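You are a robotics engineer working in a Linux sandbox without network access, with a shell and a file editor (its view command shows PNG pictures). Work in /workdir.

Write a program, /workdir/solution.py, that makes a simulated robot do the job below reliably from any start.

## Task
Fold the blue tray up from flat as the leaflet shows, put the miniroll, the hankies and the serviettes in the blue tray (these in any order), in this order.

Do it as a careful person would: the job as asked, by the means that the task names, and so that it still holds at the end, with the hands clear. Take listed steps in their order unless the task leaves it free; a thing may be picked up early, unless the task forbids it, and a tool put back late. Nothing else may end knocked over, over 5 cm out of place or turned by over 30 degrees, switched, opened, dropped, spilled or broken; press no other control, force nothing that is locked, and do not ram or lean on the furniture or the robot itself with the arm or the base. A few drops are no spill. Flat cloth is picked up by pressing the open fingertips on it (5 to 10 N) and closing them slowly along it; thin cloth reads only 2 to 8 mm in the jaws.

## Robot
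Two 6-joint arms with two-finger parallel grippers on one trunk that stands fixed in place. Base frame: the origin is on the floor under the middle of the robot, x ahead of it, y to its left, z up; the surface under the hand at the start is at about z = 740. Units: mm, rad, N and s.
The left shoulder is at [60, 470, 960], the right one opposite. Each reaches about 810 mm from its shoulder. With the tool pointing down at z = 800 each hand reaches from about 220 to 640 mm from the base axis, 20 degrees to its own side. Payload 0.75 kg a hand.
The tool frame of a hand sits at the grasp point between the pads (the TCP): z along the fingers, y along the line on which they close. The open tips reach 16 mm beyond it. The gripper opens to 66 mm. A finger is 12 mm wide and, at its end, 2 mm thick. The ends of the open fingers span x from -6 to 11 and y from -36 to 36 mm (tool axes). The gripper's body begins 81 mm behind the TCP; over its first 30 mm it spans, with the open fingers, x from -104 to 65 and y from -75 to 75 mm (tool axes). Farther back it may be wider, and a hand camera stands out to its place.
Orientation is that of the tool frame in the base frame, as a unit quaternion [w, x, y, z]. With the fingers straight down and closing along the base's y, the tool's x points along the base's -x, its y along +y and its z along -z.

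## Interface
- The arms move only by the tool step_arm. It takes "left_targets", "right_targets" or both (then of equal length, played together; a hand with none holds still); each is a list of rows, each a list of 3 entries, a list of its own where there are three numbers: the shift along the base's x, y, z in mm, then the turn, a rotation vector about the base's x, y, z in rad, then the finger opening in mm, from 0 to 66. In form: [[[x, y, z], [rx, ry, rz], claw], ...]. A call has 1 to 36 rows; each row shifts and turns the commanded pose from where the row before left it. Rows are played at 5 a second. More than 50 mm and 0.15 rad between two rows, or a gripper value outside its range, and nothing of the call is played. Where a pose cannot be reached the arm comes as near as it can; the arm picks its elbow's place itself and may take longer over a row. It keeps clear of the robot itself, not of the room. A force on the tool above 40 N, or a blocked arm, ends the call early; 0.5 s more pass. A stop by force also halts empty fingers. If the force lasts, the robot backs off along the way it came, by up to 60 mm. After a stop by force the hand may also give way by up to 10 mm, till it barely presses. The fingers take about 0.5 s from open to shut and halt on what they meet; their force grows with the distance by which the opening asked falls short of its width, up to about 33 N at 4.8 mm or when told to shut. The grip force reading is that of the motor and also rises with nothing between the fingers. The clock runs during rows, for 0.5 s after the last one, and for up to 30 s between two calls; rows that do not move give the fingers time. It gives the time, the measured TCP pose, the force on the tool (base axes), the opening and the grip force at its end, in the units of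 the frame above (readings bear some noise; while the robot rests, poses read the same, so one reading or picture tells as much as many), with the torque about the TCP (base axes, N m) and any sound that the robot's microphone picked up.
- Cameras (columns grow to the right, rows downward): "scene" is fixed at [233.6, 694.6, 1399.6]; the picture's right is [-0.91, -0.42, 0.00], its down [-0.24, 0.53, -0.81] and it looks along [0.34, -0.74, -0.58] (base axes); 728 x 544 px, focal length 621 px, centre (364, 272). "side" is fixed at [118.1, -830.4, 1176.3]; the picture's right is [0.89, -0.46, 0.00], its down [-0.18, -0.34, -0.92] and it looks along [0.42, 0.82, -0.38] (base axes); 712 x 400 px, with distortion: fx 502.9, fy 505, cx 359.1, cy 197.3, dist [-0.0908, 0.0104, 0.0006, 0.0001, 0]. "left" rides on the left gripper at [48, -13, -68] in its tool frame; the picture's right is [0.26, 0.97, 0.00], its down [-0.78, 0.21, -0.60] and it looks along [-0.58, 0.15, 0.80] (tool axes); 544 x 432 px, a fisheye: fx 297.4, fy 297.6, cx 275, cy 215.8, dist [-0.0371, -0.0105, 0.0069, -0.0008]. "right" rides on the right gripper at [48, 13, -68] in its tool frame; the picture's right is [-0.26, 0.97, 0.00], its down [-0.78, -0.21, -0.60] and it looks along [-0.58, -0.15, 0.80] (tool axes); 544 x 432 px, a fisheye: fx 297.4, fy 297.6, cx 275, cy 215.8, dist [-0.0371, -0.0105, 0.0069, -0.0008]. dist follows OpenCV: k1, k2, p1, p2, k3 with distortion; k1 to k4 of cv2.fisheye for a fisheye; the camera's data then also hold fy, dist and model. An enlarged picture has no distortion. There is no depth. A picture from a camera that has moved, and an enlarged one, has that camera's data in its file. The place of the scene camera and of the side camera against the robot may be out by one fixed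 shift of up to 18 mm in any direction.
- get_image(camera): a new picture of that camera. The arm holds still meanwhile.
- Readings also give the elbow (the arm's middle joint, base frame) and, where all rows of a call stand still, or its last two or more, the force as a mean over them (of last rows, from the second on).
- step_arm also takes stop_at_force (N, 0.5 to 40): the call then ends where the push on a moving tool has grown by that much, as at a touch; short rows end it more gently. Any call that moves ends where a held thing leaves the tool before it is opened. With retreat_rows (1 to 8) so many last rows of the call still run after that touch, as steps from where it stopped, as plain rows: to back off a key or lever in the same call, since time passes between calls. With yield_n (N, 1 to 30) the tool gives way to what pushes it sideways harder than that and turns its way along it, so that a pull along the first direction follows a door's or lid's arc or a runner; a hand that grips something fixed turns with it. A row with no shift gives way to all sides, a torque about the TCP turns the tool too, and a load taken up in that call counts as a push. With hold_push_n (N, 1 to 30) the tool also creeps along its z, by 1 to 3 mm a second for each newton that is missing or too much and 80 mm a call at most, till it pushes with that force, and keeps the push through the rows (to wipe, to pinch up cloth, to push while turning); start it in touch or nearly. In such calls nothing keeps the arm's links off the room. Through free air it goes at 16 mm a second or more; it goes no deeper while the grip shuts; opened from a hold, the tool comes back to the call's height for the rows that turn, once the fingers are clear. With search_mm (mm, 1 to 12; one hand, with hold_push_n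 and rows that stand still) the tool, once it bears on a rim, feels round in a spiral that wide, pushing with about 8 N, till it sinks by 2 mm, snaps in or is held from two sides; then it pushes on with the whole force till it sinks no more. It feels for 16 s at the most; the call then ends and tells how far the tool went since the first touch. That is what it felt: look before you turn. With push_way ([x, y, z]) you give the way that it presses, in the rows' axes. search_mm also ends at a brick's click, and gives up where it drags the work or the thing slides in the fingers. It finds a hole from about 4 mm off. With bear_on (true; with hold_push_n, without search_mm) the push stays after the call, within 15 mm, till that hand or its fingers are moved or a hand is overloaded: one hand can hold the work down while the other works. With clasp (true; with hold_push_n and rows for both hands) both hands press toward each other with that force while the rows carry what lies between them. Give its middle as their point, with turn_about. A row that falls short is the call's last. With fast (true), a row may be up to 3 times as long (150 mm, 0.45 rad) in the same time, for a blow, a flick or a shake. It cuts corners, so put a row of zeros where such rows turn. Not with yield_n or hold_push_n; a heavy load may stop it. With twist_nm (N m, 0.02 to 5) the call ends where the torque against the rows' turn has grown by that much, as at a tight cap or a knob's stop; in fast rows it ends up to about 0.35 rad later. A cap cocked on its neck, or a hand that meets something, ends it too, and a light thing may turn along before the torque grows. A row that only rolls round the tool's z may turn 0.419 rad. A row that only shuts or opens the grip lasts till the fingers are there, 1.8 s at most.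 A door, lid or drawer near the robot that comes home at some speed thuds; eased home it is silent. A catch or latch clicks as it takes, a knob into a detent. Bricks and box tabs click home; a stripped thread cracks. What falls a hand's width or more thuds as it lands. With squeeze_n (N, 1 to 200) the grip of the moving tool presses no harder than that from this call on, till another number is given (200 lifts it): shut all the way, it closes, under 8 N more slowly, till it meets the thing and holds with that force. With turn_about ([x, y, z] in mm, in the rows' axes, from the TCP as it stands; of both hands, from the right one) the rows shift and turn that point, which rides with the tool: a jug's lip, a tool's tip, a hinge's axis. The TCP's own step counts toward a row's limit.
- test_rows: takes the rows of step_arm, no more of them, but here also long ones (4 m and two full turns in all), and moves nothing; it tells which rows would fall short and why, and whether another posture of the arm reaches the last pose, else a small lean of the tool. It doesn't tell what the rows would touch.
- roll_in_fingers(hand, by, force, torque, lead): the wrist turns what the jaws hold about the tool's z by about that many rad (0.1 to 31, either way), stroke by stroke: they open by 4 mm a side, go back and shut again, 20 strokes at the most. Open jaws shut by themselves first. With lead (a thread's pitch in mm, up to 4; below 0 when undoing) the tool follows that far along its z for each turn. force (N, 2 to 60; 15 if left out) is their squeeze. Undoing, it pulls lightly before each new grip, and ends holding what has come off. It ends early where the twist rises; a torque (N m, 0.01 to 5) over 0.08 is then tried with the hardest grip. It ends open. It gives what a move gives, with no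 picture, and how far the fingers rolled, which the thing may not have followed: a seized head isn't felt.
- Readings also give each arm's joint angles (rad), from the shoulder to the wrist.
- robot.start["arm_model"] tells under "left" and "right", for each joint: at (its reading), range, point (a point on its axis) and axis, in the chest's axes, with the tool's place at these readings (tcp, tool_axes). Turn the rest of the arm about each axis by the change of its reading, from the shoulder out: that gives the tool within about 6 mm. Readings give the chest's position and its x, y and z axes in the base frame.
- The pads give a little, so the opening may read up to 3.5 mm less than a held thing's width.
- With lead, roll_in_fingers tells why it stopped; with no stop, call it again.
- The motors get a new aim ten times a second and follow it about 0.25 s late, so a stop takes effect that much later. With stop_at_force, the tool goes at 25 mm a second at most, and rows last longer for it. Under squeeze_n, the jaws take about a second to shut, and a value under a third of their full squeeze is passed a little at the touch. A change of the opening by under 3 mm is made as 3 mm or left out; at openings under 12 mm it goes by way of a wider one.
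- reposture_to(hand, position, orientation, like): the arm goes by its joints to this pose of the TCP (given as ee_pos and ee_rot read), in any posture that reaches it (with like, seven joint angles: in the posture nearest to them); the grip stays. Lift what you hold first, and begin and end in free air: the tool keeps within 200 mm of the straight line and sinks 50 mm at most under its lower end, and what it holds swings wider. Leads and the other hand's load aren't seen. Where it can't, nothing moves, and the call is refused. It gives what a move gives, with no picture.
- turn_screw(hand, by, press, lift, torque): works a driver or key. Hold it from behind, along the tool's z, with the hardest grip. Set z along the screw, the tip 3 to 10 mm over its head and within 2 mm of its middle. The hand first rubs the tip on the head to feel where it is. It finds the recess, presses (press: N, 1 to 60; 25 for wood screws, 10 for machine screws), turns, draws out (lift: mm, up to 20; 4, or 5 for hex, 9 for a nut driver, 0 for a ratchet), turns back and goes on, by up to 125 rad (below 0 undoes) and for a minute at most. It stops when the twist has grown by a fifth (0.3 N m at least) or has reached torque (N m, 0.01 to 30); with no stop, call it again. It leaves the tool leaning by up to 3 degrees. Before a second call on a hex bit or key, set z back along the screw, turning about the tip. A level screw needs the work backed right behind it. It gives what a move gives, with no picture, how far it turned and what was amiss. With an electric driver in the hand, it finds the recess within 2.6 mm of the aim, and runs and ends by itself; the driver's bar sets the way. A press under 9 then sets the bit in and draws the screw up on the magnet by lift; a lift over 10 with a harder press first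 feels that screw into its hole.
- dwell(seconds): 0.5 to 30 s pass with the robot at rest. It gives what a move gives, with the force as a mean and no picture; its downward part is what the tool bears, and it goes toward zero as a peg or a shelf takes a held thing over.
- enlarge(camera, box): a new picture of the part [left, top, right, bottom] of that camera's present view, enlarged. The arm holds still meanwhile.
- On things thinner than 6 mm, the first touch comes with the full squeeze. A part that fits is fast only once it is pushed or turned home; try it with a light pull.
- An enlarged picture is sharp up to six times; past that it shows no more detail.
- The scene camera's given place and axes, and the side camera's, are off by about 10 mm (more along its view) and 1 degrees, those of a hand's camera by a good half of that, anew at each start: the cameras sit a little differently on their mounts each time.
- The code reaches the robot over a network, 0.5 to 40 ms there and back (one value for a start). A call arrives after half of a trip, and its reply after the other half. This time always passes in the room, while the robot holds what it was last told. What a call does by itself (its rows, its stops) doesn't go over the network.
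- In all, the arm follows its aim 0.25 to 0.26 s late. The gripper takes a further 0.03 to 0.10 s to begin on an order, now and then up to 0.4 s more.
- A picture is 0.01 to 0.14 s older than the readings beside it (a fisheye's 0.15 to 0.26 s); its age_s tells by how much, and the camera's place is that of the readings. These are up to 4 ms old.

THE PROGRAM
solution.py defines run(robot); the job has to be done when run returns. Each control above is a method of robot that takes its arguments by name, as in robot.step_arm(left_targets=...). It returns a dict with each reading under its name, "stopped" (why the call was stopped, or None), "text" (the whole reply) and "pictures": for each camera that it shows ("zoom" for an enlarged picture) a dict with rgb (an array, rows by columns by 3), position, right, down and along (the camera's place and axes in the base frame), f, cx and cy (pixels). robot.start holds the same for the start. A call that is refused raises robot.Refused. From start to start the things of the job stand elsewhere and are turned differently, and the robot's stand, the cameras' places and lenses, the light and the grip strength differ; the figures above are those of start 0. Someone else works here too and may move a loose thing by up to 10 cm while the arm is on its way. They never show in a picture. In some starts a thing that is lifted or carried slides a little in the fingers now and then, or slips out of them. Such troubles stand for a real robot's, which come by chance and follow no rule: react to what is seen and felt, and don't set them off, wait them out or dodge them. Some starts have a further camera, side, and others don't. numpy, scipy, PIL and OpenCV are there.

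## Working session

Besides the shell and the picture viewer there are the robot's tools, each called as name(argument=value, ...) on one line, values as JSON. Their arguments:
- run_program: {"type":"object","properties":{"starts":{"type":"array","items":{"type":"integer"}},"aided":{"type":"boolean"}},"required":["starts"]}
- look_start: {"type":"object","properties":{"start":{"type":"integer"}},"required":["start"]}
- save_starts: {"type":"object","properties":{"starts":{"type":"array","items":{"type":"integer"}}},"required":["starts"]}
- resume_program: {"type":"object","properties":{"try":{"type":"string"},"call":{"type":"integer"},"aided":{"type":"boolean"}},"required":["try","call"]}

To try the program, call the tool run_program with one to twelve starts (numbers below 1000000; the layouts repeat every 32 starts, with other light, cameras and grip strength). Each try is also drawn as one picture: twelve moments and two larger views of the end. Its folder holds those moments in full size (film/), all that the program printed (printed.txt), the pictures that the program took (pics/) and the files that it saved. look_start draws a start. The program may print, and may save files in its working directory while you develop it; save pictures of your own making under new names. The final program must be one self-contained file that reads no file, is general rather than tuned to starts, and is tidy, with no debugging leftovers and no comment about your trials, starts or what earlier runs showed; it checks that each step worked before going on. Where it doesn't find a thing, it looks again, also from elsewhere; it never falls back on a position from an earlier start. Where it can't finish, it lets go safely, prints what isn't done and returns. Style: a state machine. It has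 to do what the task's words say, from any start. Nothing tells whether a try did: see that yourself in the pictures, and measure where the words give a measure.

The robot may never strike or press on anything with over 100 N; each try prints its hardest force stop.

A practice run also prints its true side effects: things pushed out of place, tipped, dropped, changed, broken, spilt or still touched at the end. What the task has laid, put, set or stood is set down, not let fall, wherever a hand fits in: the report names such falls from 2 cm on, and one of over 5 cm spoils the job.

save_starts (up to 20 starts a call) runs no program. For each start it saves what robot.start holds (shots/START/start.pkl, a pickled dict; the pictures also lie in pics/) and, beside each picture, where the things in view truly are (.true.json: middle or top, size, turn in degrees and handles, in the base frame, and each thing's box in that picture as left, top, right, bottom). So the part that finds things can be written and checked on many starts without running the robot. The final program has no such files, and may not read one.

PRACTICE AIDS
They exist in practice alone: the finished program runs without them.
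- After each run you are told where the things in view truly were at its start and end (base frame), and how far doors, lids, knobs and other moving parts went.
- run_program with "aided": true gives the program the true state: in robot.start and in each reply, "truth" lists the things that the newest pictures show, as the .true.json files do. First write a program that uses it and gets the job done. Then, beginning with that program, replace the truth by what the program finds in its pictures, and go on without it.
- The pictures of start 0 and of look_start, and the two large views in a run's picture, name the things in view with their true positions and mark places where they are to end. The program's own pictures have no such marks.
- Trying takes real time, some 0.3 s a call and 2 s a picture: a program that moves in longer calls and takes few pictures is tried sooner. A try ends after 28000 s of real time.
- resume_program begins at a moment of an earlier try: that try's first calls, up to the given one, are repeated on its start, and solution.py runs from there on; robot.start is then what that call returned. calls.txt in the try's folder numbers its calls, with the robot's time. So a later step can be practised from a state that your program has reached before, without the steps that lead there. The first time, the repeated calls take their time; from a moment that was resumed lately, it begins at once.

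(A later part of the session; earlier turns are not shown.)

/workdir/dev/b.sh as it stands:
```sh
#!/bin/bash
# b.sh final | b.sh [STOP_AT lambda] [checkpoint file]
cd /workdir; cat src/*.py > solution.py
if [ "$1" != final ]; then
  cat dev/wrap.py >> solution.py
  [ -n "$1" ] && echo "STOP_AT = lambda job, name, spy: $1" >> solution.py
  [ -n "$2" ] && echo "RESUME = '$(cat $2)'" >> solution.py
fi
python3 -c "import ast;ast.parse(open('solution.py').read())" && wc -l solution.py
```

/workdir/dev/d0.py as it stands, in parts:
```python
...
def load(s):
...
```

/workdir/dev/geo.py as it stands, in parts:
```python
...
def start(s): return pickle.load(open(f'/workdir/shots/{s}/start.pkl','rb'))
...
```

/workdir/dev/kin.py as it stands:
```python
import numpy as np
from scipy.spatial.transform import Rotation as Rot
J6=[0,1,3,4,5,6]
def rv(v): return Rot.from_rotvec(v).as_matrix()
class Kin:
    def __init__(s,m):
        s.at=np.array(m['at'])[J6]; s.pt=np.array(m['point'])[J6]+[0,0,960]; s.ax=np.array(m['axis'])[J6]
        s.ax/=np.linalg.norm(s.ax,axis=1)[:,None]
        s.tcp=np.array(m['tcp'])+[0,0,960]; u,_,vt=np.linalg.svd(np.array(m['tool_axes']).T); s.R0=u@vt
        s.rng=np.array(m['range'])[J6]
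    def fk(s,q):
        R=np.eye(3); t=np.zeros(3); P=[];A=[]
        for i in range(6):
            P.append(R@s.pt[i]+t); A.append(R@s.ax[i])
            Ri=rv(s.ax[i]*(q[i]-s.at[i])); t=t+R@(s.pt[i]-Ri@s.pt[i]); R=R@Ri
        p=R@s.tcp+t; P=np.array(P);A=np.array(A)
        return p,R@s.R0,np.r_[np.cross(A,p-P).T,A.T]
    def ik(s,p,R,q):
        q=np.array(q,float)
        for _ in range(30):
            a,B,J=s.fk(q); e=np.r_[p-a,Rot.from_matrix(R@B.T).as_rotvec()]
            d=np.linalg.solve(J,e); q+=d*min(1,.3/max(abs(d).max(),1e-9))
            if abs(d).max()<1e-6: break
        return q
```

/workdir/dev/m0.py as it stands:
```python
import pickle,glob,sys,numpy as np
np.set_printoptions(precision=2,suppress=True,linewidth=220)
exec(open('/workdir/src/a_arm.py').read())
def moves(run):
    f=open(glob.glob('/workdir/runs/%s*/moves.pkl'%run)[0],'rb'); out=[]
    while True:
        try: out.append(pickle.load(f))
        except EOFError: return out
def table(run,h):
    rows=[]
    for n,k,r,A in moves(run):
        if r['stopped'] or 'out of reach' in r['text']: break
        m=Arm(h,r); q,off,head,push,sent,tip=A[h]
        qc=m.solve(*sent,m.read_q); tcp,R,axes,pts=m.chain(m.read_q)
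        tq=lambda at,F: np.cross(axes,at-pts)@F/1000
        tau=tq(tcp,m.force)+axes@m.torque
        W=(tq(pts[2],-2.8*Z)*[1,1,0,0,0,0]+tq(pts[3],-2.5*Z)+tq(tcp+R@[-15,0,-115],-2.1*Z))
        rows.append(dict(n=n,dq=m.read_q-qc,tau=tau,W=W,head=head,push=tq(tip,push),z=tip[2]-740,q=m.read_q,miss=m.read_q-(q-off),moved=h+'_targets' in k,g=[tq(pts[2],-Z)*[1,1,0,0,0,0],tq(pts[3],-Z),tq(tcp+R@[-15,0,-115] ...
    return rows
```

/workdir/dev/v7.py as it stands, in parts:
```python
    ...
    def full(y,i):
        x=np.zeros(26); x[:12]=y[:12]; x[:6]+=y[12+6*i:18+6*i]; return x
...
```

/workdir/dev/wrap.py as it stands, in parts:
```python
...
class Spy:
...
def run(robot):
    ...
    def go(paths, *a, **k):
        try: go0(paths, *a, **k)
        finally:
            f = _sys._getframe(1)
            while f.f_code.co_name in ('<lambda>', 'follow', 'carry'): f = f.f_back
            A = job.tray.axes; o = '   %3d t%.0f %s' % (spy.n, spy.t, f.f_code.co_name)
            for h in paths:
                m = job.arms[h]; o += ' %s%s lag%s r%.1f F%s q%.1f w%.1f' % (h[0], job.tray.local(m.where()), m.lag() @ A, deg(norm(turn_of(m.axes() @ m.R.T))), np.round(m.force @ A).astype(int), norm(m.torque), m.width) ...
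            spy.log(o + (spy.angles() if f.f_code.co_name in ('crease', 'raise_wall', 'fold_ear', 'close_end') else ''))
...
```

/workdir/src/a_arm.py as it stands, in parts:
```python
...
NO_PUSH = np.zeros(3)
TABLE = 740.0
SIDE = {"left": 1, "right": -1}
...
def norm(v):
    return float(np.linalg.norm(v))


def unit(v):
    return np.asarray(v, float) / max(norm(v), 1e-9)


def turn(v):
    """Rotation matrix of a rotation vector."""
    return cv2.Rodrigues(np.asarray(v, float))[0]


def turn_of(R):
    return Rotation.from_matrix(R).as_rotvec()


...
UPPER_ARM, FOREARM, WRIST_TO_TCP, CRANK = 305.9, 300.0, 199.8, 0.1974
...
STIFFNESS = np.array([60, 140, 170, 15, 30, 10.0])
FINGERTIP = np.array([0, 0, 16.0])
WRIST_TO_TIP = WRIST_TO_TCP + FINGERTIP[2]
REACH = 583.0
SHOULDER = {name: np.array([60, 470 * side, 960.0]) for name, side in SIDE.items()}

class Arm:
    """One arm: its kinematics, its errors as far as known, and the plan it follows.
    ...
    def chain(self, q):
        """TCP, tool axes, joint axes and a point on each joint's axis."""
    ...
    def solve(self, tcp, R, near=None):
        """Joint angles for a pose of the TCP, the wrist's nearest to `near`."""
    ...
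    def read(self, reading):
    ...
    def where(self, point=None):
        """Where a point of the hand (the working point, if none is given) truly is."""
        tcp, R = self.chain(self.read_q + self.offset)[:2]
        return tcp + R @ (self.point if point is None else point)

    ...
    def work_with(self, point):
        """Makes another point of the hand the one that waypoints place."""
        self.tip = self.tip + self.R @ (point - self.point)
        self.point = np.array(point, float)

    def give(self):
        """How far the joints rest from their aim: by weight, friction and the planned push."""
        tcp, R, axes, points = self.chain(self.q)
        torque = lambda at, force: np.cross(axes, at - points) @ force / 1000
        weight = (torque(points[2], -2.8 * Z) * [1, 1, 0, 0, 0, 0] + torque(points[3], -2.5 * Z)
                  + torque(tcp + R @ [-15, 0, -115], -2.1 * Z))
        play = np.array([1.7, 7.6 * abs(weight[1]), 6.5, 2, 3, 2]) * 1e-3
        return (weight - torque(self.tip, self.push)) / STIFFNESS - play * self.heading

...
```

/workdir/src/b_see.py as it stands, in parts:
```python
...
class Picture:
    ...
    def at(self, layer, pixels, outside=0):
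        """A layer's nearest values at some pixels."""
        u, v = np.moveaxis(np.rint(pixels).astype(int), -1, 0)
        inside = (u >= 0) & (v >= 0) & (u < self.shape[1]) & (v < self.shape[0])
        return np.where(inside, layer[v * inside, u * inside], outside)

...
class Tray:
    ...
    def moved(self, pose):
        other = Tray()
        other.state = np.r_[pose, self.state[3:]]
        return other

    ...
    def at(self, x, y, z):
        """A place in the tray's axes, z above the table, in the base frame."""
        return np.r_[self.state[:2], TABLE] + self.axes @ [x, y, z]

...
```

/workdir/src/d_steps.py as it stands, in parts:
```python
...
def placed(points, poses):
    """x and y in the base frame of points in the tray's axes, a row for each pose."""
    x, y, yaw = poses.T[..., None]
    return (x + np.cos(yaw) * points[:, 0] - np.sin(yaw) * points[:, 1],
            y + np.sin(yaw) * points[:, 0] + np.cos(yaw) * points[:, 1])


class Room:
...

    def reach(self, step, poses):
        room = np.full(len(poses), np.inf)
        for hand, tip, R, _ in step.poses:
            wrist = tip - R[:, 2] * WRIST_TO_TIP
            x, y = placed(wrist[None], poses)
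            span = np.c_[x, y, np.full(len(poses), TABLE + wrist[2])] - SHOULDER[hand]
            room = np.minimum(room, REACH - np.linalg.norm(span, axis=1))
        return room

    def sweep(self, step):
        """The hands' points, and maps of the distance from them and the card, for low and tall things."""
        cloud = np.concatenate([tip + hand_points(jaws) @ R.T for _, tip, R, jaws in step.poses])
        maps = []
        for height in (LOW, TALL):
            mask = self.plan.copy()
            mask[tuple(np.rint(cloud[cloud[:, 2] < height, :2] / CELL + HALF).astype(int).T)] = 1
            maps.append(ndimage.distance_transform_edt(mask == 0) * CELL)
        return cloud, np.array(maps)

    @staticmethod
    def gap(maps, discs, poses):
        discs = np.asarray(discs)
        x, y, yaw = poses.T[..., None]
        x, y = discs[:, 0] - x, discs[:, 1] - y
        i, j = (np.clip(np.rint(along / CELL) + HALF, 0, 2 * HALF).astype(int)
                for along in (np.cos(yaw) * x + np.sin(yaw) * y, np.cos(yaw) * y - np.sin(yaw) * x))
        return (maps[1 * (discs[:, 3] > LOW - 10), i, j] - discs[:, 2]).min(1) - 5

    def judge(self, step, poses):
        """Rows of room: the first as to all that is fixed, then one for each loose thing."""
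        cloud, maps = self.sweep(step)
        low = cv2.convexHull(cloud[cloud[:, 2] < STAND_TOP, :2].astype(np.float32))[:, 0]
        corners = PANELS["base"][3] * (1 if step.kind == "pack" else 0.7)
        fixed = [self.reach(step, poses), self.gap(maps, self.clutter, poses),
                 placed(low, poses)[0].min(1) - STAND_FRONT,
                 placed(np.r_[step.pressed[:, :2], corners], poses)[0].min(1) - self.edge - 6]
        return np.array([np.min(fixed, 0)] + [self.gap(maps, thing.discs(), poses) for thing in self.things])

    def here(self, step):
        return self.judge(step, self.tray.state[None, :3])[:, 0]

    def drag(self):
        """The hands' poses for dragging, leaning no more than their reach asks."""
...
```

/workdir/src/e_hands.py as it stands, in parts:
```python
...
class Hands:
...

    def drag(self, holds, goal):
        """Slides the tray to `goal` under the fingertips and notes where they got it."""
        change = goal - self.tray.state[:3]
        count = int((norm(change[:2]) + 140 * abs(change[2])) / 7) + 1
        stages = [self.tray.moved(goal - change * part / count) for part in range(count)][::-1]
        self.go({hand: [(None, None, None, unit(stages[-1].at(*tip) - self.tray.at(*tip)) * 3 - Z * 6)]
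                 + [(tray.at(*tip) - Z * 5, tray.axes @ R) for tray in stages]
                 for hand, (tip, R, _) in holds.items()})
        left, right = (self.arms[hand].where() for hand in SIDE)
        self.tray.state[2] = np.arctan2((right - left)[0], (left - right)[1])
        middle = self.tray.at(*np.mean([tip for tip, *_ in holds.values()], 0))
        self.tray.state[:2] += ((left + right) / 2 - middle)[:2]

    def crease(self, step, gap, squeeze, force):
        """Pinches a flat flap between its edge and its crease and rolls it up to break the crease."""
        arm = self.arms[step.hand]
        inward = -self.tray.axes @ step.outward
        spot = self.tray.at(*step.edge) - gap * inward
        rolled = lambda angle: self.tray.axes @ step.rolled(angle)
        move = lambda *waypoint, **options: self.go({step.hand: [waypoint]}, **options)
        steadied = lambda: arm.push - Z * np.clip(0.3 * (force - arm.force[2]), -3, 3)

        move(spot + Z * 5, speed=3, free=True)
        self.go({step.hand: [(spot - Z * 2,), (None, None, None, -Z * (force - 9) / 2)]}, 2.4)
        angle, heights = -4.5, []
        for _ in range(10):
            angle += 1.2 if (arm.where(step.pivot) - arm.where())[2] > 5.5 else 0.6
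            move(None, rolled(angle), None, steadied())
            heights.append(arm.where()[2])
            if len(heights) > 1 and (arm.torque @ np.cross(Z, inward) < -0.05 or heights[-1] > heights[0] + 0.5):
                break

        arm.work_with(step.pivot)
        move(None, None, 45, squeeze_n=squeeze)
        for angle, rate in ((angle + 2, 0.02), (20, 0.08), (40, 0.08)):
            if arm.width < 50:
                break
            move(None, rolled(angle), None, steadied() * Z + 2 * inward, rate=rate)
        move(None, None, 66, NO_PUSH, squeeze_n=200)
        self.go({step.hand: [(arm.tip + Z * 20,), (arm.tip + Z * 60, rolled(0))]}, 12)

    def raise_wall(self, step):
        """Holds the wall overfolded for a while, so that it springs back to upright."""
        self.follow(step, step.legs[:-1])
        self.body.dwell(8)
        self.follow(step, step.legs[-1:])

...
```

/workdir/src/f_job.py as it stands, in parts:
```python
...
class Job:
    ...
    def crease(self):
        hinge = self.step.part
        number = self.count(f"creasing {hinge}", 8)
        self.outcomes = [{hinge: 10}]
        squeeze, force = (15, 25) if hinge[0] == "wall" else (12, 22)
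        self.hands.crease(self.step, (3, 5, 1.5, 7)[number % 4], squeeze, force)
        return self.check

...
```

```bash
cd /workdir; cat > dev/m3.py <<'E'
exec(open('/workdir/dev/m0.py').read())
from scipy.optimize import least_squares
np.set_printoptions(precision=1,suppress=True,linewidth=220,floatmode='fixed',sign=' ')
def seq(run,h):
    out=[]; c=None
    for n,k,r,A in moves(run):
        if r['stopped'] or 'out of reach' in r['text']: break
        q,off,head,push,sent,tip=A[h]; rows=k.get(h+'_targets')
        if c is None:
            if not rows: continue
            c=sent; path=[c]
        else:
            path=[]
            for s,w,_ in rows or []: c=(c[0]+s,turn(w)@c[1]); path.append(c)
        if rows: out.append(dict(n=n,m=Arm(h,r),path=path,z=tip[2]-740,head=head,push=push,tip=tip,plan=q-off))
    return out
if __name__=='__main__':
  for h in SIDE:
    S=seq(sys.argv[1],h); F=[s for s in S if s['z']>4.5 and norm(s['push'])==0]
    def res(p,show=False):
        o=[]
        for s in F:
            m=s['m']; c=s['path'][-1]; qc=m.solve(c[0]+p[:3],c[1]@turn(p[3:6]*1e-3),m.read_q); tcp,R,axes,pts=m.chain(m.read_q)
            tq=lambda at,F: np.cross(axes,at-pts)@F/1000
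            W=(tq(pts[2],-2.8*Z)*[1,1,0,0,0,0]+tq(pts[3],-2.5*Z)+tq(tcp+R@[-15,0,-115],-2.1*Z))
            pl=p[6:12]*1e-3*[1,abs(W[1]),1,1,1,1]
            d=W/STIFFNESS*[1,p[12],p[13],p[14],p[14],1]-pl*s['head']
            t2,R2=m.chain(qc+d)[:2]; e=np.r_[tcp+R@FINGERTIP-t2-R2@FINGERTIP,turn_of(R@R2.T)*150]; o.append(e)
            if show: print(s['n'],'z%3.0f'%s['z'],'dq',np.round((m.read_q-qc)*1e3).astype(int),'head',s['head'],'W',W[1:3],'e',e[:3],'q2 %.2f'%m.read_q[2])
        return np.concatenate(o)
    p0=np.r_[np.zeros(6),1.7,7.6,6.5,2,3,2,1,1,1]
    r=least_squares(res,p0,loss='soft_l1'); print(h,r.x,res(r.x).reshape(-1,6).std(0),res(p0).reshape(-1,6).std(0))
    if h=='left': res(r.x,True)
E
python3 dev/m3.py 050
```

```text
left [-1.5  1.3 -2.0 -3.0  3.2  2.0  1.0  5.0  6.4  3.1  4.0  3.2  1.0  1.2 -0.3] [ 1.1  1.0  2.4  0.6  0.6  0.4] [ 1.6  1.4  4.8  1.0  1.2  0.4]
26 z135 dq [ 1  6 17  0 -5 -3] head [-1.0  1.0 -1.0  1.0  1.0 -1.0] W [ 3.0  1.3] e [-0.3 -0.0 -0.8] q2 1.26
30 z 31 dq [ 2  6  2 -6  4  6] head [-1.0  1.0  1.0  1.0 -1.0 -1.0] W [ 3.1  1.2] e [-0.2  0.3 -0.5] q2 1.33
69 z135 dq [ 2 35 13 -4 -2  0] head [-1.0 -1.0 -1.0 -1.0  1.0  1.0] W [ 3.0  1.4] e [ 0.7  0.5  0.4] q2 1.24
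70 z135 dq [ 3 32  4  1 -5  5] head [-1.0 -1.0  1.0 -1.0  1.0 -1.0] W [ 2.7  1.3] e [-0.3 -0.2 -0.3] q2 1.46
76 z 25 dq [ 1  4 -3 -3  8  4] head [-0.6  1.0  1.0  1.0 -1.0 -1.0] W [ 2.9  1.1] e [ 0.8 -0.9  1.8] q2 1.55
77 z  8 dq [ 1  4  1 -2 -1  1] head [-0.6  1.0  1.0  1.0 -1.0 -1.0] W [ 2.9  1.1] e [ 0.9 -1.0  0.6] q2 1.56
78 z  5 dq [-3  6 10  0  5 -4] head [ 0.3  1.0 -0.4  1.0 -1.0 -0.4] W [ 2.9  1.1] e [ 0.2  0.8 -0.4] q2 1.56
89 z 60 dq [  3  39  -9 -12  12  11] head [-1.0 -1.0  1.0  1.0 -1.0 -1.0] W [ 2.9  1.2] e [ 1.7 -0.2  0.4] q2 1.47
90 z135 dq [ 3 34 10 -5  3  7] head [-1.0 -1.0 -1.0  1.0  1.0 -1.0] W [ 2.8  1.3] e [-0.2 -0.5  1.3] q2 1.39
95 z135 dq [-1 12  5 -4  5 -1] head [ 1.0  1.0 -1.0  1.0 -1.0  1.0] W [ 2.9  1.3] e [ 2.2 -1.3 -0.2] q2 1.28
99 z 30 dq [ 2  2  5 -4  3  3] head [ 0.6  1.0  1.0  1.0 -1.0 -1.0] W [ 3.0  1.2] e [-1.1 -0.6  0.7] q2 1.41
102 z135 dq [ 3 30 15  1 -1  1] head [-1.0 -1.0 -1.0 -1.0  1.0  1.0] W [ 2.4  1.2] e [-0.9  0.2 -1.2] q2 1.71
106 z135 dq [ 4 -1 22 -5 -7  7] head [-1.0  1.0 -1.0  1.0  1.0 -1.0] W [ 2.6  1.3] e [-1.6  0.3  0.6] q2 1.59
110 z 30 dq [ 6  3  2 -8  5 12] head [-1.0  1.0  1.0  1.0 -1.0 -1.0] W [ 2.7  1.1] e [-1.2 -1.0  0.7] q2 1.67
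113 z135 dq [ 0 31 14  7 -3 -8] head [-1.0 -1.0 -1.0 -1.0  1.0  1.0] W [ 2.4  1.2] e [-0.3 -0.1 -1.2] q2 1.71
117 z135 dq [-2  8 11 -6  0  3] head [-1.0  1.0 -1.0  1.0  1.0 -1.0] W [ 2.5  1.3] e [ 1.7  0.8 -0.3] q2 1.62
121 z 30 dq [-1  3  2 -5  2  7] head [-1.0  1.0  1.0  1.0 -1.0 -1.0] W [ 2.6  1.0] e [ 0.9  0.6  0.5] q2 1.72
124 z135 dq [ 0 28 21  8 -9 -6] head [-0.9 -1.0 -1.0 -1.0  1.0  1.0] W [ 2.4  1.2] e [-0.8  0.3 -1.4] q2 1.71
128 z135 dq [ 0  4 22  5 -9  2] head [-1.0  1.0 -1.0 -1.0  1.0 -1.0] W [ 3.3  1.3] e [-0.1  0.1 -0.6] q2 0.75
134 z 25 dq [  1  -9  29   1 -10   4] head [-0.9  1.0  1.0 -0.4 -1.0 -1.0] W [ 3.4  1.3] e [-0.9  1.1  1.4] q2 0.77
135 z  8 dq [ 0 -6 34  2 -8  3] head [-0.9  1.0  1.0 -0.2 -1.0 -1.0] W [ 3.5  1.3] e [-2.6  2.9 -1.9] q2 0.77
136 z  5 dq [-2 10  8  1  4  1] head [-0.2  1.0  1.0 -0.1 -1.0 -0.6] W [ 3.5  1.3] e [-1.0  2.2 -3.4] q2 0.74
149 z 58 dq [ 2  8 16 -7 -5  0] head [-1.0  1.0 -1.0  1.0  1.0 -1.0] W [ 3.4  1.3] e [ 0.2  0.1 -0.9] q2 0.81
150 z135 dq [  1  33  29  -3 -15  -1] head [-1.0 -1.0 -1.0  1.0  1.0 -1.0] W [ 3.3  1.4] e [-0.2 -0.2 -0.2] q2 0.72
154 z135 dq [-1 15 19 -3 -7 -2] head [-1.0 -0.4 -1.0  1.0  1.0 -1.0] W [ 3.3  1.4] e [ 1.7  0.2  7.0] q2 0.71
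155 z 25 dq [-1  4  6 -2  0  5] head [-1.0  1.0  1.0  1.0 -1.0 -1.0] W [ 3.5  1.3] e [ 1.0  0.6  0.1] q2 0.73
156 z  8 dq [ 0  6  3  0  4  2] head [-1.0  1.0  1.0  1.0 -1.0 -1.0] W [ 3.5  1.3] e [ 0.0  0.2 -0.1] q2 0.74
157 z  5 dq [  1  11   6   1   7   3] head [-1.0  1.0 -1.0  1.0 -1.0 -1.0] W [ 3.5  1.3] e [ 0.5 -1.4  0.3] q2 0.73
169 z 59 dq [ 3  2 25 -7 -9  6] head [-1.0  1.0 -1.0  1.0  1.0 -1.0] W [ 3.4  1.3] e [-0.7  0.4 -0.4] q2 0.83
170 z135 dq [ 3 43 11 -3 -6  4] head [-1.0 -1.0 -1.0  1.0  1.0 -1.0] W [ 3.3  1.4] e [ 0.1 -1.6 -0.5] q2 0.73
174 z135 dq [ 1 26 -8 -3  9  7] head [-1.0 -0.4 -1.0  1.0  1.0 -1.0] W [ 3.3  1.4] e [ 2.3 -1.8  9.4] q2 0.71
175 z 25 dq [ 1  6 -1 -1  6  2] head [-1.0  1.0  1.0  1.0 -1.0 -1.0] W [ 3.5  1.3] e [ 0.4 -0.8  1.1] q2 0.74
176 z  8 dq [ 1  8 -2 -1  9  2] head [-1.0  1.0  1.0  1.0 -1.0 -1.0] W [ 3.5  1.3] e [-0.2 -0.4  0.5] q2 0.75
177 z  5 dq [-4 39  7  2  1 -5] head [ 0.8 -0.4  1.0  1.0 -1.0  0.3] W [ 3.5  1.3] e [-1.1  1.8 -5.6] q2 0.78
right [-0.5  0.4 -0.3  2.5  2.1  1.8  0.4  5.2  7.5  1.7  4.7  0.8  1.1  1.0  1.4] [ 0.9  0.8  0.6  0.4  0.4  0.4] [ 1.5  1.0  2.8  0.7  0.9  0.5]
```

```bash
cd /workdir; python3 - <<'E'
exec(open('/workdir/dev/m0.py').read())
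s=pickle.load(open('shots/0/start.pkl','rb'))
for h in SIDE:
    am=s['arm_model'][h]; print(h,[ (j['range']) for j in (am['joints'] if isinstance(am,dict) else am)])
for n,k,r,A in moves('050'):
    if n in (40,42,43,60,61,62,85,86,87,146,147,186,187,188,189,190,191): h='left' if 'left_targets' in k else 'right'; print(n,h,r[h+'_joint angles'],A[h][0])
E
grep -n "margin" -B1 -A6 dev/kin.py | head -40
```

```text
Traceback (most recent call last):
  File "<stdin>", line 4, in <module>
KeyError: 'joints'
```

```bash
cd /workdir; python3 - <<'E'
exec(open('/workdir/dev/m0.py').read())
s=pickle.load(open('shots/0/start.pkl','rb'))
print(str(s['arm_model']['left'])[:900])
for n,k,r,A in moves('050'):
    if n in (40,42,43,60,61,62,85,86,87,146,147,186,187,188,189,190,191): h='left' if 'left_targets' in k else 'right'; print(n,h,r[h+'_joint angles'],A[h][0])
E
sed -n 1,30p dev/kin.py | cut -c1-200
```

```text
{'at': [0.90583, 0.2789, 0.0, 1.31598, -0.00105, 1.56294, 0.90111], 'range': [[-3.05433, 3.05433], [-1.81514, 1.22173], [0.0, 0.0], [0.03491, 3.10669], [-3.05433, 3.05433], [-1.8326, 2.19911], [-3.05433, 3.05433]], 'point': [[60.0, 470.0, -48.0], [60.0, 470.0, 0.0], [60.0, 470.0, 0.0], [146.3, 360.0, 272.0], [269.7, 202.6, 267.2], [331.3, 124.0, 264.8], [330.4, 125.4, 160.1]], 'axis': [[0.0, 0.0, -1.0], [0.7869, 0.6171, 0.0], [0.0, 0.0, 0.0], [0.7869, 0.6171, 0.0], [-0.6169, 0.7867, 0.024], [0.7869, 0.617, 0.0011], [0.009, -0.0133, 0.9999]], 'slides': [False, False, False, False, False, False, False], 'tcp': [329.6, 126.6, 65.1], 'tool_axes': [[-1.0, 0.0038, 0.0083], [0.0039, 0.9999, 0.0133], [-0.0082, 0.0133, -0.9999]]}
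40 right [0.934, 0.632, 0.0, 1.719, -0.019, 0.757, 2.595] [ 0.94  0.64  1.72 -0.03  0.78  2.58]
42 right [0.806, 0.752, 0.0, 1.471, 0.272, 1.134, 2.311] [0.8  0.76 1.46 0.28 1.17 2.28]
43 right [0.712, 0.951, 0.0, 1.157, 0.435, 1.539, 2.213] [0.71 0.97 1.15 0.45 1.58 2.19]
60 right [0.553, 0.576, 0.0, 1.824, 0.017, 0.724, 0.628] [0.55 0.58 1.82 0.   0.74 0.6 ]
61 right [0.682, 0.689, 0.0, 1.599, -0.258, 1.087, 0.916] [ 0.69  0.7   1.59 -0.29  1.11  0.9 ]
62 right [0.78, 0.883, 0.0, 1.312, -0.414, 1.487, 1.018] [ 0.79  0.89  1.3  -0.44  1.51  1.  ]
85 left [0.675, 0.735, 0.0, 1.504, 0.012, 0.883, 0.656] [0.67 0.74 1.5  0.   0.9  0.62]
86 left [0.787, 0.883, 0.0, 1.206, -0.241, 1.285, 0.871] [ 0.79  0.88  1.21 -0.27  1.3   0.85]
87 left [0.873, 1.143, 0.0, 0.771, -0.426, 1.744, 0.904] [ 0.88  1.14  0.78 -0.46  1.75  0.87]
146 left [0.782, 1.037, 0.0, 0.887, -0.023, 1.187, 2.635] [ 0.78  1.04  0.89 -0.03  1.2   2.62]
147 left [0.892, 0.913, 0.0, 1.152, -0.335, 0.958, 2.955] [ 0.89  0.92  1.15 -0.39  0.97  2.93]
186 left [0.777, 1.031, 0.0, 0.899, -0.012, 1.183, 2.637] [ 0.77  1.04  0.89 -0.02  1.2   2.61]
187 left [0.881, 0.906, 0.0, 1.157, -0.349, 0.946, 2.936] [ 0.89  0.91  1.16 -0.39  0.96  2.93]
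188 left [0.918, 0.89, 0.0, 1.211, -0.44, 0.915, 3.065] [ 1.01  0.89  1.31 -0.88  0.93  3.4 ]
189 left [0.906, 0.883, 0.0, 1.21, -0.45, 0.913, 3.068] [ 0.92  0.89  1.21 -0.44  0.93  3.04]
190 left [0.906, 0.883, 0.0, 1.211, -0.447, 0.911, 3.061] [0.77 0.96 0.84 0.   1.35 2.6 ]
191 left [0.906, 0.88, 0.0, 1.216, -0.445, 0.906, 3.06] [ 0.9   0.88  1.21 -0.45  0.92  3.03]
import numpy as np
from scipy.spatial.transform import Rotation as Rot
J6=[0,1,3,4,5,6]
def rv(v): return Rot.from_rotvec(v).as_matrix()
class Kin:
    def __init__(s,m):
        s.at=np.array(m['at'])[J6]; s.pt=np.array(m['point'])[J6]+[0,0,960]; s.ax=np.array(m['axis'])[J6]
        s.ax/=np.linalg.norm(s.ax,axis=1)[:,None]
        s.tcp=np.array(m['tcp'])+[0,0,960]; u,_,vt=np.linalg.svd(np.array(m['tool_axes']).T); s.R0=u@vt
        s.rng=np.array(m['range'])[J6]
    def fk(s,q):
        R=np.eye(3); t=np.zeros(3); P=[];A=[]
        for i in range(6):
            P.append(R@s.pt[i]+t); A.append(R@s.ax[i])
            Ri=rv(s.ax[i]*(q[i]-s.at[i])); t=t+R@(s.pt[i]-Ri@s.pt[i]); R=R@Ri
        p=R@s.tcp+t; P=np.array(P);A=np.array(A)
        return p,R@s.R0,np.r_[np.cross(A,p-P).T,A.T]
    def ik(s,p,R,q):
        q=np.array(q,float)
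        for _ in range(30):
            a,B,J=s.fk(q); e=np.r_[p-a,Rot.from_matrix(R@B.T).as_rotvec()]
            d=np.linalg.solve(J,e); q+=d*min(1,.3/max(abs(d).max(),1e-9))
            if abs(d).max()<1e-6: break
        return q
```

```bash
cd /workdir; ls runs/047*/ | head -20; cat dev/j2.py | cut -c1-220 | head -50; cat dev/t7.py | cut -c1-220
```

```text
runs/047_start11/:
cal.pkl
calls.txt
film
film.png
pics
printed.txt
solution.py

runs/047_start13/:
cal.pkl
calls.txt
film
film.png
pics
printed.txt
solution.py

runs/047_start19/:
film
import pickle,sys
sys.path.insert(0,'dev'); from geo import start
exec(open('src/a_arm.py').read())
from scipy.optimize import least_squares
np.set_printoptions(precision=1,suppress=True,linewidth=220,floatmode='fixed',sign=' ')
def grav(a,q,com):
    tcp,R,ax,pt=a.chain(q); el,wr=pt[2],pt[3]
    M=[((a.shoulder+el)/2,1.5,2),((el+wr)/2,1.2,3),(wr,.6,3),(tcp+R@com,1.0,6)]
    return sum(np.r_[np.ones(n),np.zeros(6-n)]*(np.cross(ax,c-pt)@(-Z*m*9.81))/1000 for c,m,n in M)
for s in (6,13,22,30,11):
    log,pics,T=pickle.load(open(f'runs/047_start{s}/cal.pkl','rb'))
    for h in SIDE:
        a=Arm(h,start(s)); L=[l for l in log if l[0]==h and l[1]!='t1']; D=[]
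        for l in L:
            qs=l[2]-a.sag+.002*l[3]; D.append((qs+l[4],a.chain(qs)[:2],l[3],grav(a,qs,np.array([-15,0,-115]))))
        def res(x):
            o=[]
            for qr,(p,R),hd,g in D:
                e=qr-a.solve(p+x[:3],R@turn(x[3:6]/1000),qr)
                o.append(e*1000-(x[6]*g/STIFFNESS*1000-hd*x[7:13]))
            return np.array(o)
        r=least_squares(lambda x:res(x).ravel(),np.zeros(13),loss='soft_l1',f_scale=4); x=r.x
        print(s,h[0],'dp',x[:3],'T',x[3:6],'vert',turn_of(a.read_pose[1].T@posture(-X))*1000,'g%.2f'%x[6],'play',x[7:],'rms',np.sqrt((res(x)**2).mean(0)))
print(np.array([d[3] for d in D]))
exec(open('dev/d0.py').read())
def phases(t,th,done):
    P=[[[crease_step(('wall',sx),sy) for sy in (-1,1)] for sx in (-1,1) if t['wall',sx]<9]+[[crease_step(('inner',sy),sy)] for sy in (-1,1) if t['inner',sy]<9],
       [[wall_step(sx,sy,max(t['wall',sx],15),147) for sy in (-1,1)] for sx in (-1,1) if t['wall',sx]<84],
       [[ear_step(sx,sy,90,-28)] for sy in (-1,1) for sx in (-1,1) if t['ear',sx,sy]<78],
       [[end_step(sy,0,0,15)] for sy in (-1,1) if t['outer',sy]<80]]
    a=pack_step(th[0],-1,(-50,22)); b=pack_step(th[2],1,(60,)); a.poses+=b.poses
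    return [p for p in P if p]+[[[a]]]
tot=[0,0]
for s in (map(int,sys.argv[1:]) if len(sys.argv)>1 else range(32)):
    st,edge,cl,ts=pickle.load(open(f'my/lay{s}.pkl','rb')); T=truth(s); t=Tray(); t.state=st.copy(); th=things()
    for k in th: k.state=np.r_[T[k.name]['centre'][:2],rad(T[k.name]['yaw'])]
    class tb: pass
    tb.edge=edge; tb.clutter=lambda th:[d for d in cl if abs(d[1])<280 and d[0]>edge+330]
    o='%2d e%d (%d %d %d)'%(s,edge,*t.state[:2],deg(t.state[2])); t0=time.time()
    for it in range(30):
        R=Room(t,tb,th); P=phases(t,th,0); c=[(R.here(k).min(),k) for job in P[0] for k in job]; ok=[k for m,k in c if m>=0]
        if ok:
            k=ok[0]; o+=' '+k.kind[0]+(k.hand[0] if k.kind in('crease','wall') and k.part[0]=='wall' else '')
            if k.kind=='pack': break
            if k.kind=='crease': t[k.part]=15
            if k.kind=='wall':
                t[k.part]=90
                for sy in (-1,1): t['ear',k.part[1],sy]=-28
            if k.kind=='ear': t[k.part]=90
            if k.kind=='end':
                for n in ('outer','top','inner'): t[n,k.part[1]]=90
            continue
        pose,room,block=R.choose(P)
        if block:
            for b in block: o+=' PARK-'+b.name[:3]; b.state[1]=np.sign(b.state[1])*600; tot[1]+=1
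            continue
        o+=' D(%d %d %d|%d)'%(*pose[:2],round(deg(pose[2])),room); tot[0]+=1
        if norm(t.state[:3]-pose)<1e-6: o+=' STUCK'; break
        t.state[:3]=pose
    print(o,'%.0fs'%(time.time()-t0),flush=True)
print(tot)
```

```bash
cd /workdir; python3 - <<'E'
s=open('src/d_steps.py').read()
old=s[s.index("    def reach(self, step, poses):"):s.index("    def sweep(self, step):")]
new='''    @staticmethod
    def reach(step, poses):
        """Room to the arms' full stretch and to the ends of the wrists' roll."""
        room = np.full(len(poses), np.inf)
        for hand, tip, R, _ in step.poses:
            wrist = tip - R[:, 2] * WRIST_TO_TIP
            x, y = (along[:, 0] - origin for along, origin in zip(placed(wrist[None], poses), SHOULDER[hand]))
            z = TABLE + wrist[2] - SHOULDER[hand][2]
            span, pan = np.sqrt(x * x + y * y + z * z), np.arctan2(y, x) - poses[:, 2]
            droop = np.arccos(np.minimum(span / (UPPER_ARM + FOREARM), 1)) - np.arcsin(z / span)
            forearm = np.c_[np.cos(pan), np.sin(pan), -np.tan(droop)] @ R
            roll = abs(np.arctan2(forearm[:, 1], -forearm[:, 0]))
            room = np.min([room, REACH - span, 100 * (WRIST_ROLL - roll)], 0)
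        return room

'''
s=s.replace(old,new)
open('src/d_steps.py','w').write(s)
s=open('src/a_arm.py').read()
s=s.replace("REACH = 583.0\n","REACH, WRIST_ROLL = 583.0, 2.92\n").replace("7.6 * abs(weight[1]), 6.5, 2, 3, 2","5.2 * abs(weight[1]), 6.8, 2, 4, 2")
open('src/a_arm.py','w').write(s)
E
sed -i 's/^from geo import start$//' dev/j2.py; python3 dev/j2.py 2>&1 | head -12 | cut -c1-200; (python3 dev/t7.py 0 1 2 3 4 5 6 7 > my/t7a.txt & python3 dev/t7.py 8 9 10 11 12 13 14 15 > my/t7b.txt &  python3 dev/t7.py 16 17 18 19 20 21 22 23 > my/t7c.txt & python3 dev/t7.py 24 25 26 27 28 29 30 31 > my/t7d.txt; wait); cat my/t7?.txt | cut -c1-200; nproc
```

```text
Traceback (most recent call last):
  File "/workdir/dev/j2.py", line 15, in <module>
    qs=l[2]-a.sag+.002*l[3]; D.append((qs+l[4],a.chain(qs)[:2],l[3],grav(a,qs,np.array([-15,0,-115]))))
            ^^^^^
AttributeError: 'Arm' object has no attribute 'sag'. Did you mean: 'lag'?
 0 e256 (423 -44 -2) cr c c D(410 -70 -5|8) cr wr wr e e e D(370 -20 5|28) e e e p 5s
 1 e264 (448 21 4) cl c c D(400 40 10|3) cl wr wl e e e D(370 0 0|34) e e e p 5s
 2 e216 (348 -112 -23) D(380 0 10|22) cr cl c c wr wl e e e D(370 -10 -5|25) e e e p 5s
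 3 e272 (440 -101 24) cr c D(400 60 5|25) cl c wr wl e e e D(380 -10 5|27) e e e p 4s
 4 e256 (435 -88 5) cr c D(410 70 5|55) cl c wr wl e e e D(370 0 5|26) e e e p 5s
 5 e248 (430 58 -2) cl c D(390 40 5|24) cl c wr wl e e e D(370 0 5|26) e e e p 5s
 6 e352 (489 -37 0) c D(430 90 10|12) cl c PARK-min D(480 110 -15|8) cl D(430 60 5|19) wr wl e e e D(420 -20 0|13) e e e D(450 -50 0|19) p 11s
 7 e304 (463 1 -21) c D(450 90 -15|32) cl c D(410 70 5|8) cl wr wl e e e D(400 -20 0|27) e e e p 5s
[20, 1]
 8 e248 (427 23 10) cl c c D(390 60 5|12) cl wr wl e e e D(340 20 -5|33) e e e p 5s
 9 e256 (405 -64 5) cr c c D(410 -70 -5|8) cr wr wr e e e D(370 -20 5|28) e e e p 4s
10 e256 (424 -53 25) cr c c D(410 -70 -5|8) cr wr wr e e e D(370 -20 5|28) e e e p 4s
11 e216 (376 -129 6) cr cr c D(380 -30 15|34) c wr wl e e e D(350 -60 -10|27) e e e p 5s
12 e214 (429 22 -13) cl c c D(410 70 5|8) cl wr wl e e e D(360 10 5|26) e e e p 5s
13 e256 (490 -69 -3) cr c D(390 -60 -5|12) cr c wl wr e e e D(360 -20 0|12) e e e p 5s
14 e208 (344 -46 -15) c c D(400 -60 -5|14) cr cr wl wr e e e D(360 -30 5|27) e e e p 5s
15 e216 (446 -57 33) D(400 50 5|11) cl cl c c wr wl e e e D(350 10 5|32) e e e p 5s
[16, 0]
16 e264 (443 -23 21) D(420 30 -5|22) cr c c D(400 30 10|8) cl wr wl e e e D(360 20 5|18) e e e p 9s
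17 e206 (430 -18 -14) cr c c D(390 -10 5|18) cr wr wl e e e e e e p 4s
18 e280 (486 -103 -15) D(360 -60 0|11) cr c c D(400 -50 20|11) cr wr wl e e e D(390 -20 -5|28) e e e p 8s
19 e184 (419 27 45) D(370 0 25|12) cr c c D(300 0 5|14) cr wl D(370 20 25|13) wr e e D(330 10 15|17) e PARK-min D(330 20 -5|20) e e e p 13s
20 e216 (398 -44 14) cr c c D(390 -20 -10|8) cr wl wr e e D(390 -10 10|25) e e e e p 5s
21 e264 (418 -23 8) cr c c D(410 -70 -5|8) cr wr wr e e e D(380 -20 10|29) e e e p 3s
22 e278 (450 0 -15) c c D(410 150 -15|16) cl cl D(390 -10 5|11) wr wl e e e e e e p 4s
23 e216 (381 -1 10) cr cl c c wr wl e e e D(330 10 -10|28) e e e p 1s
[19, 1]
24 e264 (430 -10 1) cr c c D(410 -70 -5|8) cr wr wr e e e D(380 -20 10|29) e e e p 5s
25 e264 (414 -19 13) cr c c D(410 -70 -5|8) cr wr wr e e e D(380 -20 10|29) e e e p 5s
26 e216 (397 -52 -22) c D(400 90 5|34) cl cl c wr wl e e e D(360 10 5|26) e e e p 5s
27 e216 (451 -68 22) cr c D(390 -40 -5|24) cr c wl wr e e e D(360 -20 0|26) e e e p 4s
28 e256 (492 14 3) c D(420 20 -5|25) cr c D(390 40 5|8) cl wr wl e e e D(370 0 0|29) e e e p 7s
29 e184 (402 -13 -25) c c D(390 -20 -10|8) cl cr wl wr e e D(390 -10 0|20) e e e e p 5s
30 e208 (345 -130 23) D(400 -50 -5|64) cr cr c c wl wr e e e D(370 -20 5|28) e e e p 5s
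31 e312 (495 16 11) c D(400 30 10|22) cl c D(430 50 -20|9) cl wl wr e D(400 0 0|20) e e e e e p 6s
[18, 0]
2
```

```bash
cd /workdir; python3 - <<'E'
s=open('src/e_hands.py').read()
a=s.index("    def drag(self"); b=s.index("    def raise_wall")
s=s[:a]+'''    def drag(self, holds, goal):
        """Slides the tray to `goal` under the fingertips and notes where they got it.

        The hand with the longer way presses harder, so that the other one does not pin the card.
        """
        change = goal - self.tray.state[:3]
        count = int((norm(change[:2]) + 140 * abs(change[2])) / 8) + 1
        stages = [self.tray.moved(goal - change * part / count) for part in range(count)][::-1]
        ways = {hand: stages[-1].at(*tip) - self.tray.at(*tip) for hand, (tip, *_) in holds.items()}
        push = lambda way: (0.6 * unit(way) - Z) * (3 + 4 * norm(way) / max(*map(norm, ways.values()), 1))
        self.go({hand: [(None, None, None, push(ways[hand]))]
                 + [(tray.at(*tip) - Z * 5, tray.axes @ R) for tray in stages]
                 for hand, (tip, R, _) in holds.items()})
        left, right = (self.arms[hand].where() for hand in SIDE)
        self.tray.state[2] = np.arctan2((right - left)[0], (left - right)[1])
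        middle = self.tray.at(*np.mean([tip for tip, *_ in holds.values()], 0))
        self.tray.state[:2] += ((left + right) / 2 - middle)[:2]

    def crease(self, step, gap, squeeze, force):
        """Pinches a flat flap between its edge and its crease and rolls it up to break the crease.

        The outer fingertip lands beside the edge; the hand rolls until the inner one bears the load.
        """
        arm = self.arms[step.hand]
        inward = -self.tray.axes @ step.outward
        spot = self.tray.at(*step.edge) - gap * inward
        rolled = lambda angle: self.tray.axes @ step.rolled(angle)
        move = lambda *waypoint, **options: self.go({step.hand: [waypoint]}, **options)

        move(spot + Z * 5, speed=3, free=True)
        arm.work_with((step.point + step.pivot) / 2)
        self.go({step.hand: [(arm.tip - Z * 7,), (None, None, None, -Z * force)]}, 2.4)
        angle = -4.5
        for number in range(9):
            torque = arm.torque @ np.cross(Z, inward)
            if number and torque < -0.15:
                break
            angle += np.clip(0.3 + torque, 0.3, 0.8)
            move(None, rolled(angle))

        move(None, None, 45, squeeze_n=squeeze)
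        arm.work_with(step.pivot)
        for angle, rate in ((angle + 1, 0.01), (20, 0.08), (40, 0.08)):
            if arm.width > 50:
                move(None, rolled(angle), None, 2 * inward - Z * force, rate=rate)
        move(None, None, 66, NO_PUSH, squeeze_n=200)
        self.go({step.hand: [(arm.tip + Z * 20,), (arm.tip + Z * 60, rolled(0))]}, 14)

'''+s[b:]
open('src/e_hands.py','w').write(s)
s=open('src/f_job.py').read()
s=s.replace("(15, 25) if hinge[0] == \"wall\" else (12, 22)","(15, 10) if hinge[0] == \"wall\" else (12, 8)")
s=s.replace("(3, 5, 1.5, 7)[number % 4]","(2.5, 4.5, 1, 6.5)[number % 4]")
open('src/f_job.py','w').write(s)
s=open('dev/wrap.py').read()
s=s.replace("norm(m.torque), m.width)","(m.torque @ np.cross(Z, -A @ job.step.outward) if f.f_code.co_name == 'crease' else norm(m.torque)), m.width)")
open('dev/wrap.py','w').write(s)
E
ls runs/050*/; dev/b.sh "name=='decide' and len(job.done)>=7 or spy.t>330" runs/050_start128/ck_093.txt; sed -n '1,3p;66,70p' runs/050*/calls.txt
```

```text
calls.txt
ck_025.txt
ck_049.txt
ck_068.txt
ck_093.txt
ck_105.txt
ck_116.txt
ck_127.txt
ck_153.txt
ck_173.txt
film
film.png
log.txt
look_029.pkl
look_049.pkl
look_068.pkl
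look_073.pkl
look_093.pkl
look_098.pkl
look_105.pkl
look_109.pkl
look_116.pkl
look_120.pkl
look_127.pkl
look_131.pkl
look_153.pkl
look_173.pkl
moves.pkl
pics
printed.txt
solution.py
1761 solution.py
1 2.5 s step_arm
2 2.5 s get_image
3 2.5 s get_image
66 67.7 s get_image
67 67.8 s get_image
68 67.8 s get_image
69 70.2 s step_arm
70 73.6 s step_arm
```

resume_program(try="050_start128", call=93, aided=true)

```text
start 128: the program ran to its end; ended at 257 s after 112 calls; force stops 0; side effects: none; picture: runs/051_start128/film.png
truly, at the start (base frame, mm): blue tray middle [428.0, -38.0, 741.0], turned -93.0 degrees; miniroll middle [532.0, 359.0, 789.0], turned -37.0 degrees; blue tray inside top [432.0, -38.0, 743.0], turned -93.0 degrees; hankies middle [681.0, -272.0, 753.0], turned 89.0 degrees; serviettes middle [589.0, -413.0, 758.0], turned 93.0 degrees; blue tray left front ear middle [338.0, 101.0, 741.0], turned to 0.0 degrees (shut 90.0, open 0.0); blue tray right front ear middle [326.0, -168.0, 741.0], turned to 0.0 degrees (shut 90.0, open 0.0); blue tray right wall top middle [421.0, -212.0, 741.0], turned to 0.0 degrees (shut 90.0, open 0.0); blue tray left outer wall middle [434.0, 102.0, 741.0], turned to 0.0 degrees (shut 90.0, open 0.0); blue tray right inner wall middle [419.0, -247.0, 741.0], turned to 0.0 degrees (shut 90.0, open 0.0); blue tray right outer wall middle [422.0, -178.0, 741.0], turned to 0.0 degrees (shut 90.0, open 0.0); blue tray left wall top middle [436.0, 137.0, 741.0], turned to 0.0 degrees (shut 90.0, open 0.0); blue tray left inner wall middle [438.0, 171.0, 741.0], turned to 0.0 degrees (shut 90.0, open 0.0); blue tray front wall middle [330.0, -33.0, 741.0], turned to 0.0 degrees (shut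 90.0, open 0.0); blue tray right back ear middle [519.0, -177.0, 741.0], turned to 0.0 degrees (shut 90.0, open 0.0); blue tray left back ear middle [531.0, 93.0, 741.0], turned to 0.0 degrees (shut 90.0, open 0.0)
truly, at the end (base frame, mm): blue tray middle [409.0, -64.0, 741.0], turned -108.0 degrees; miniroll middle [532.0, 359.0, 789.0], turned -37.0 degrees; blue tray inside top [412.0, -65.0, 743.0], turned -108.0 degrees; hankies middle [681.0, -272.0, 753.0], turned 89.0 degrees; serviettes middle [589.0, -413.0, 758.0], turned 93.0 degrees; blue tray left front ear middle [405.0, 47.0, 773.0], turned to 91.4 degrees (shut 90.0, open 0.0); blue tray back wall middle [473.0, -85.0, 773.0], turned to 88.6 degrees (shut 90.0, open 0.0); blue tray front wall middle [345.0, -43.0, 773.0], turned to 88.3 degrees (shut 90.0, open 0.0); blue tray left outer wall middle [452.0, 69.0, 742.0], turned to 0.2 degrees (shut 90.0, open 0.0); blue tray right back ear middle [442.0, -215.0, 771.0], turned to -22.5 degrees (shut 90.0, open 0.0); blue tray right front ear middle [294.0, -167.0, 771.0], turned to -17.8 degrees (shut 90.0, open 0.0); blue tray left back ear middle [525.0, 37.0, 771.0], turned to -22.5 degrees (shut 90.0, open 0.0); blue tray left wall top middle [463.0, 102.0, 742.0], turned to 0.7 degrees (shut 90.0, open 0.0); blue tray right outer wall middle [365.0, -197.0, 742.0], turned to 0.1 degrees (shut 90.0, open 0.0); blue tray left inner wall middle [473.0, 133.0, 751.0], turned to 15.6 degrees (shut 90.0, open 0.0); blue tray right wall top middle [354.0, -230.0, 742.0], turned to 0.6 degrees (shut 90.0, open 0.0)
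truly, parts that move: blue tray left front ear turns from 90 (shut) to 0 (open) degrees: 0 at the start, -37.3 to 157.6 on the way, 91.4 at the end; blue tray right front ear turns from 90 (shut) to 0 (open) degrees: 0 at the start, -37.3 to 0 on the way, -17.8 at the end; blue tray right wall top turns from 90 (shut) to 0 (open) degrees: 0 at the start, -0.6 to 2.3 on the way, 0.6 at the end; blue tray left outer wall turns from 90 (shut) to 0 (open) degrees: 0 at the start, -0.2 to 0.4 on the way, 0.2 at the end; blue tray right inner wall turns from 90 (shut) to 0 (open) degrees: 0 at the start, 0 to 40 on the way, 14.4 at the end; blue tray right outer wall turns from 90 (shut) to 0 (open) degrees: 0 at the start, -0.1 to 0.4 on the way, 0.1 at the end; blue tray left wall top turns from 90 (shut) to 0 (open) degrees: 0 at the start, -0.4 to 2.9 on the way, 0.7 at the end; blue tray left inner wall turns from 90 (shut) to 0 (open) degrees: 0 at the start, 0 to 40.7 on the way, 15.6 at the end
Stopped: development stop. Not done: folding the tray, packing the hankies, packing the serviettes, packing the miniroll.
t 256.8 calls 205 pics 33 {"creasing ('wall', 1)": 2}
```

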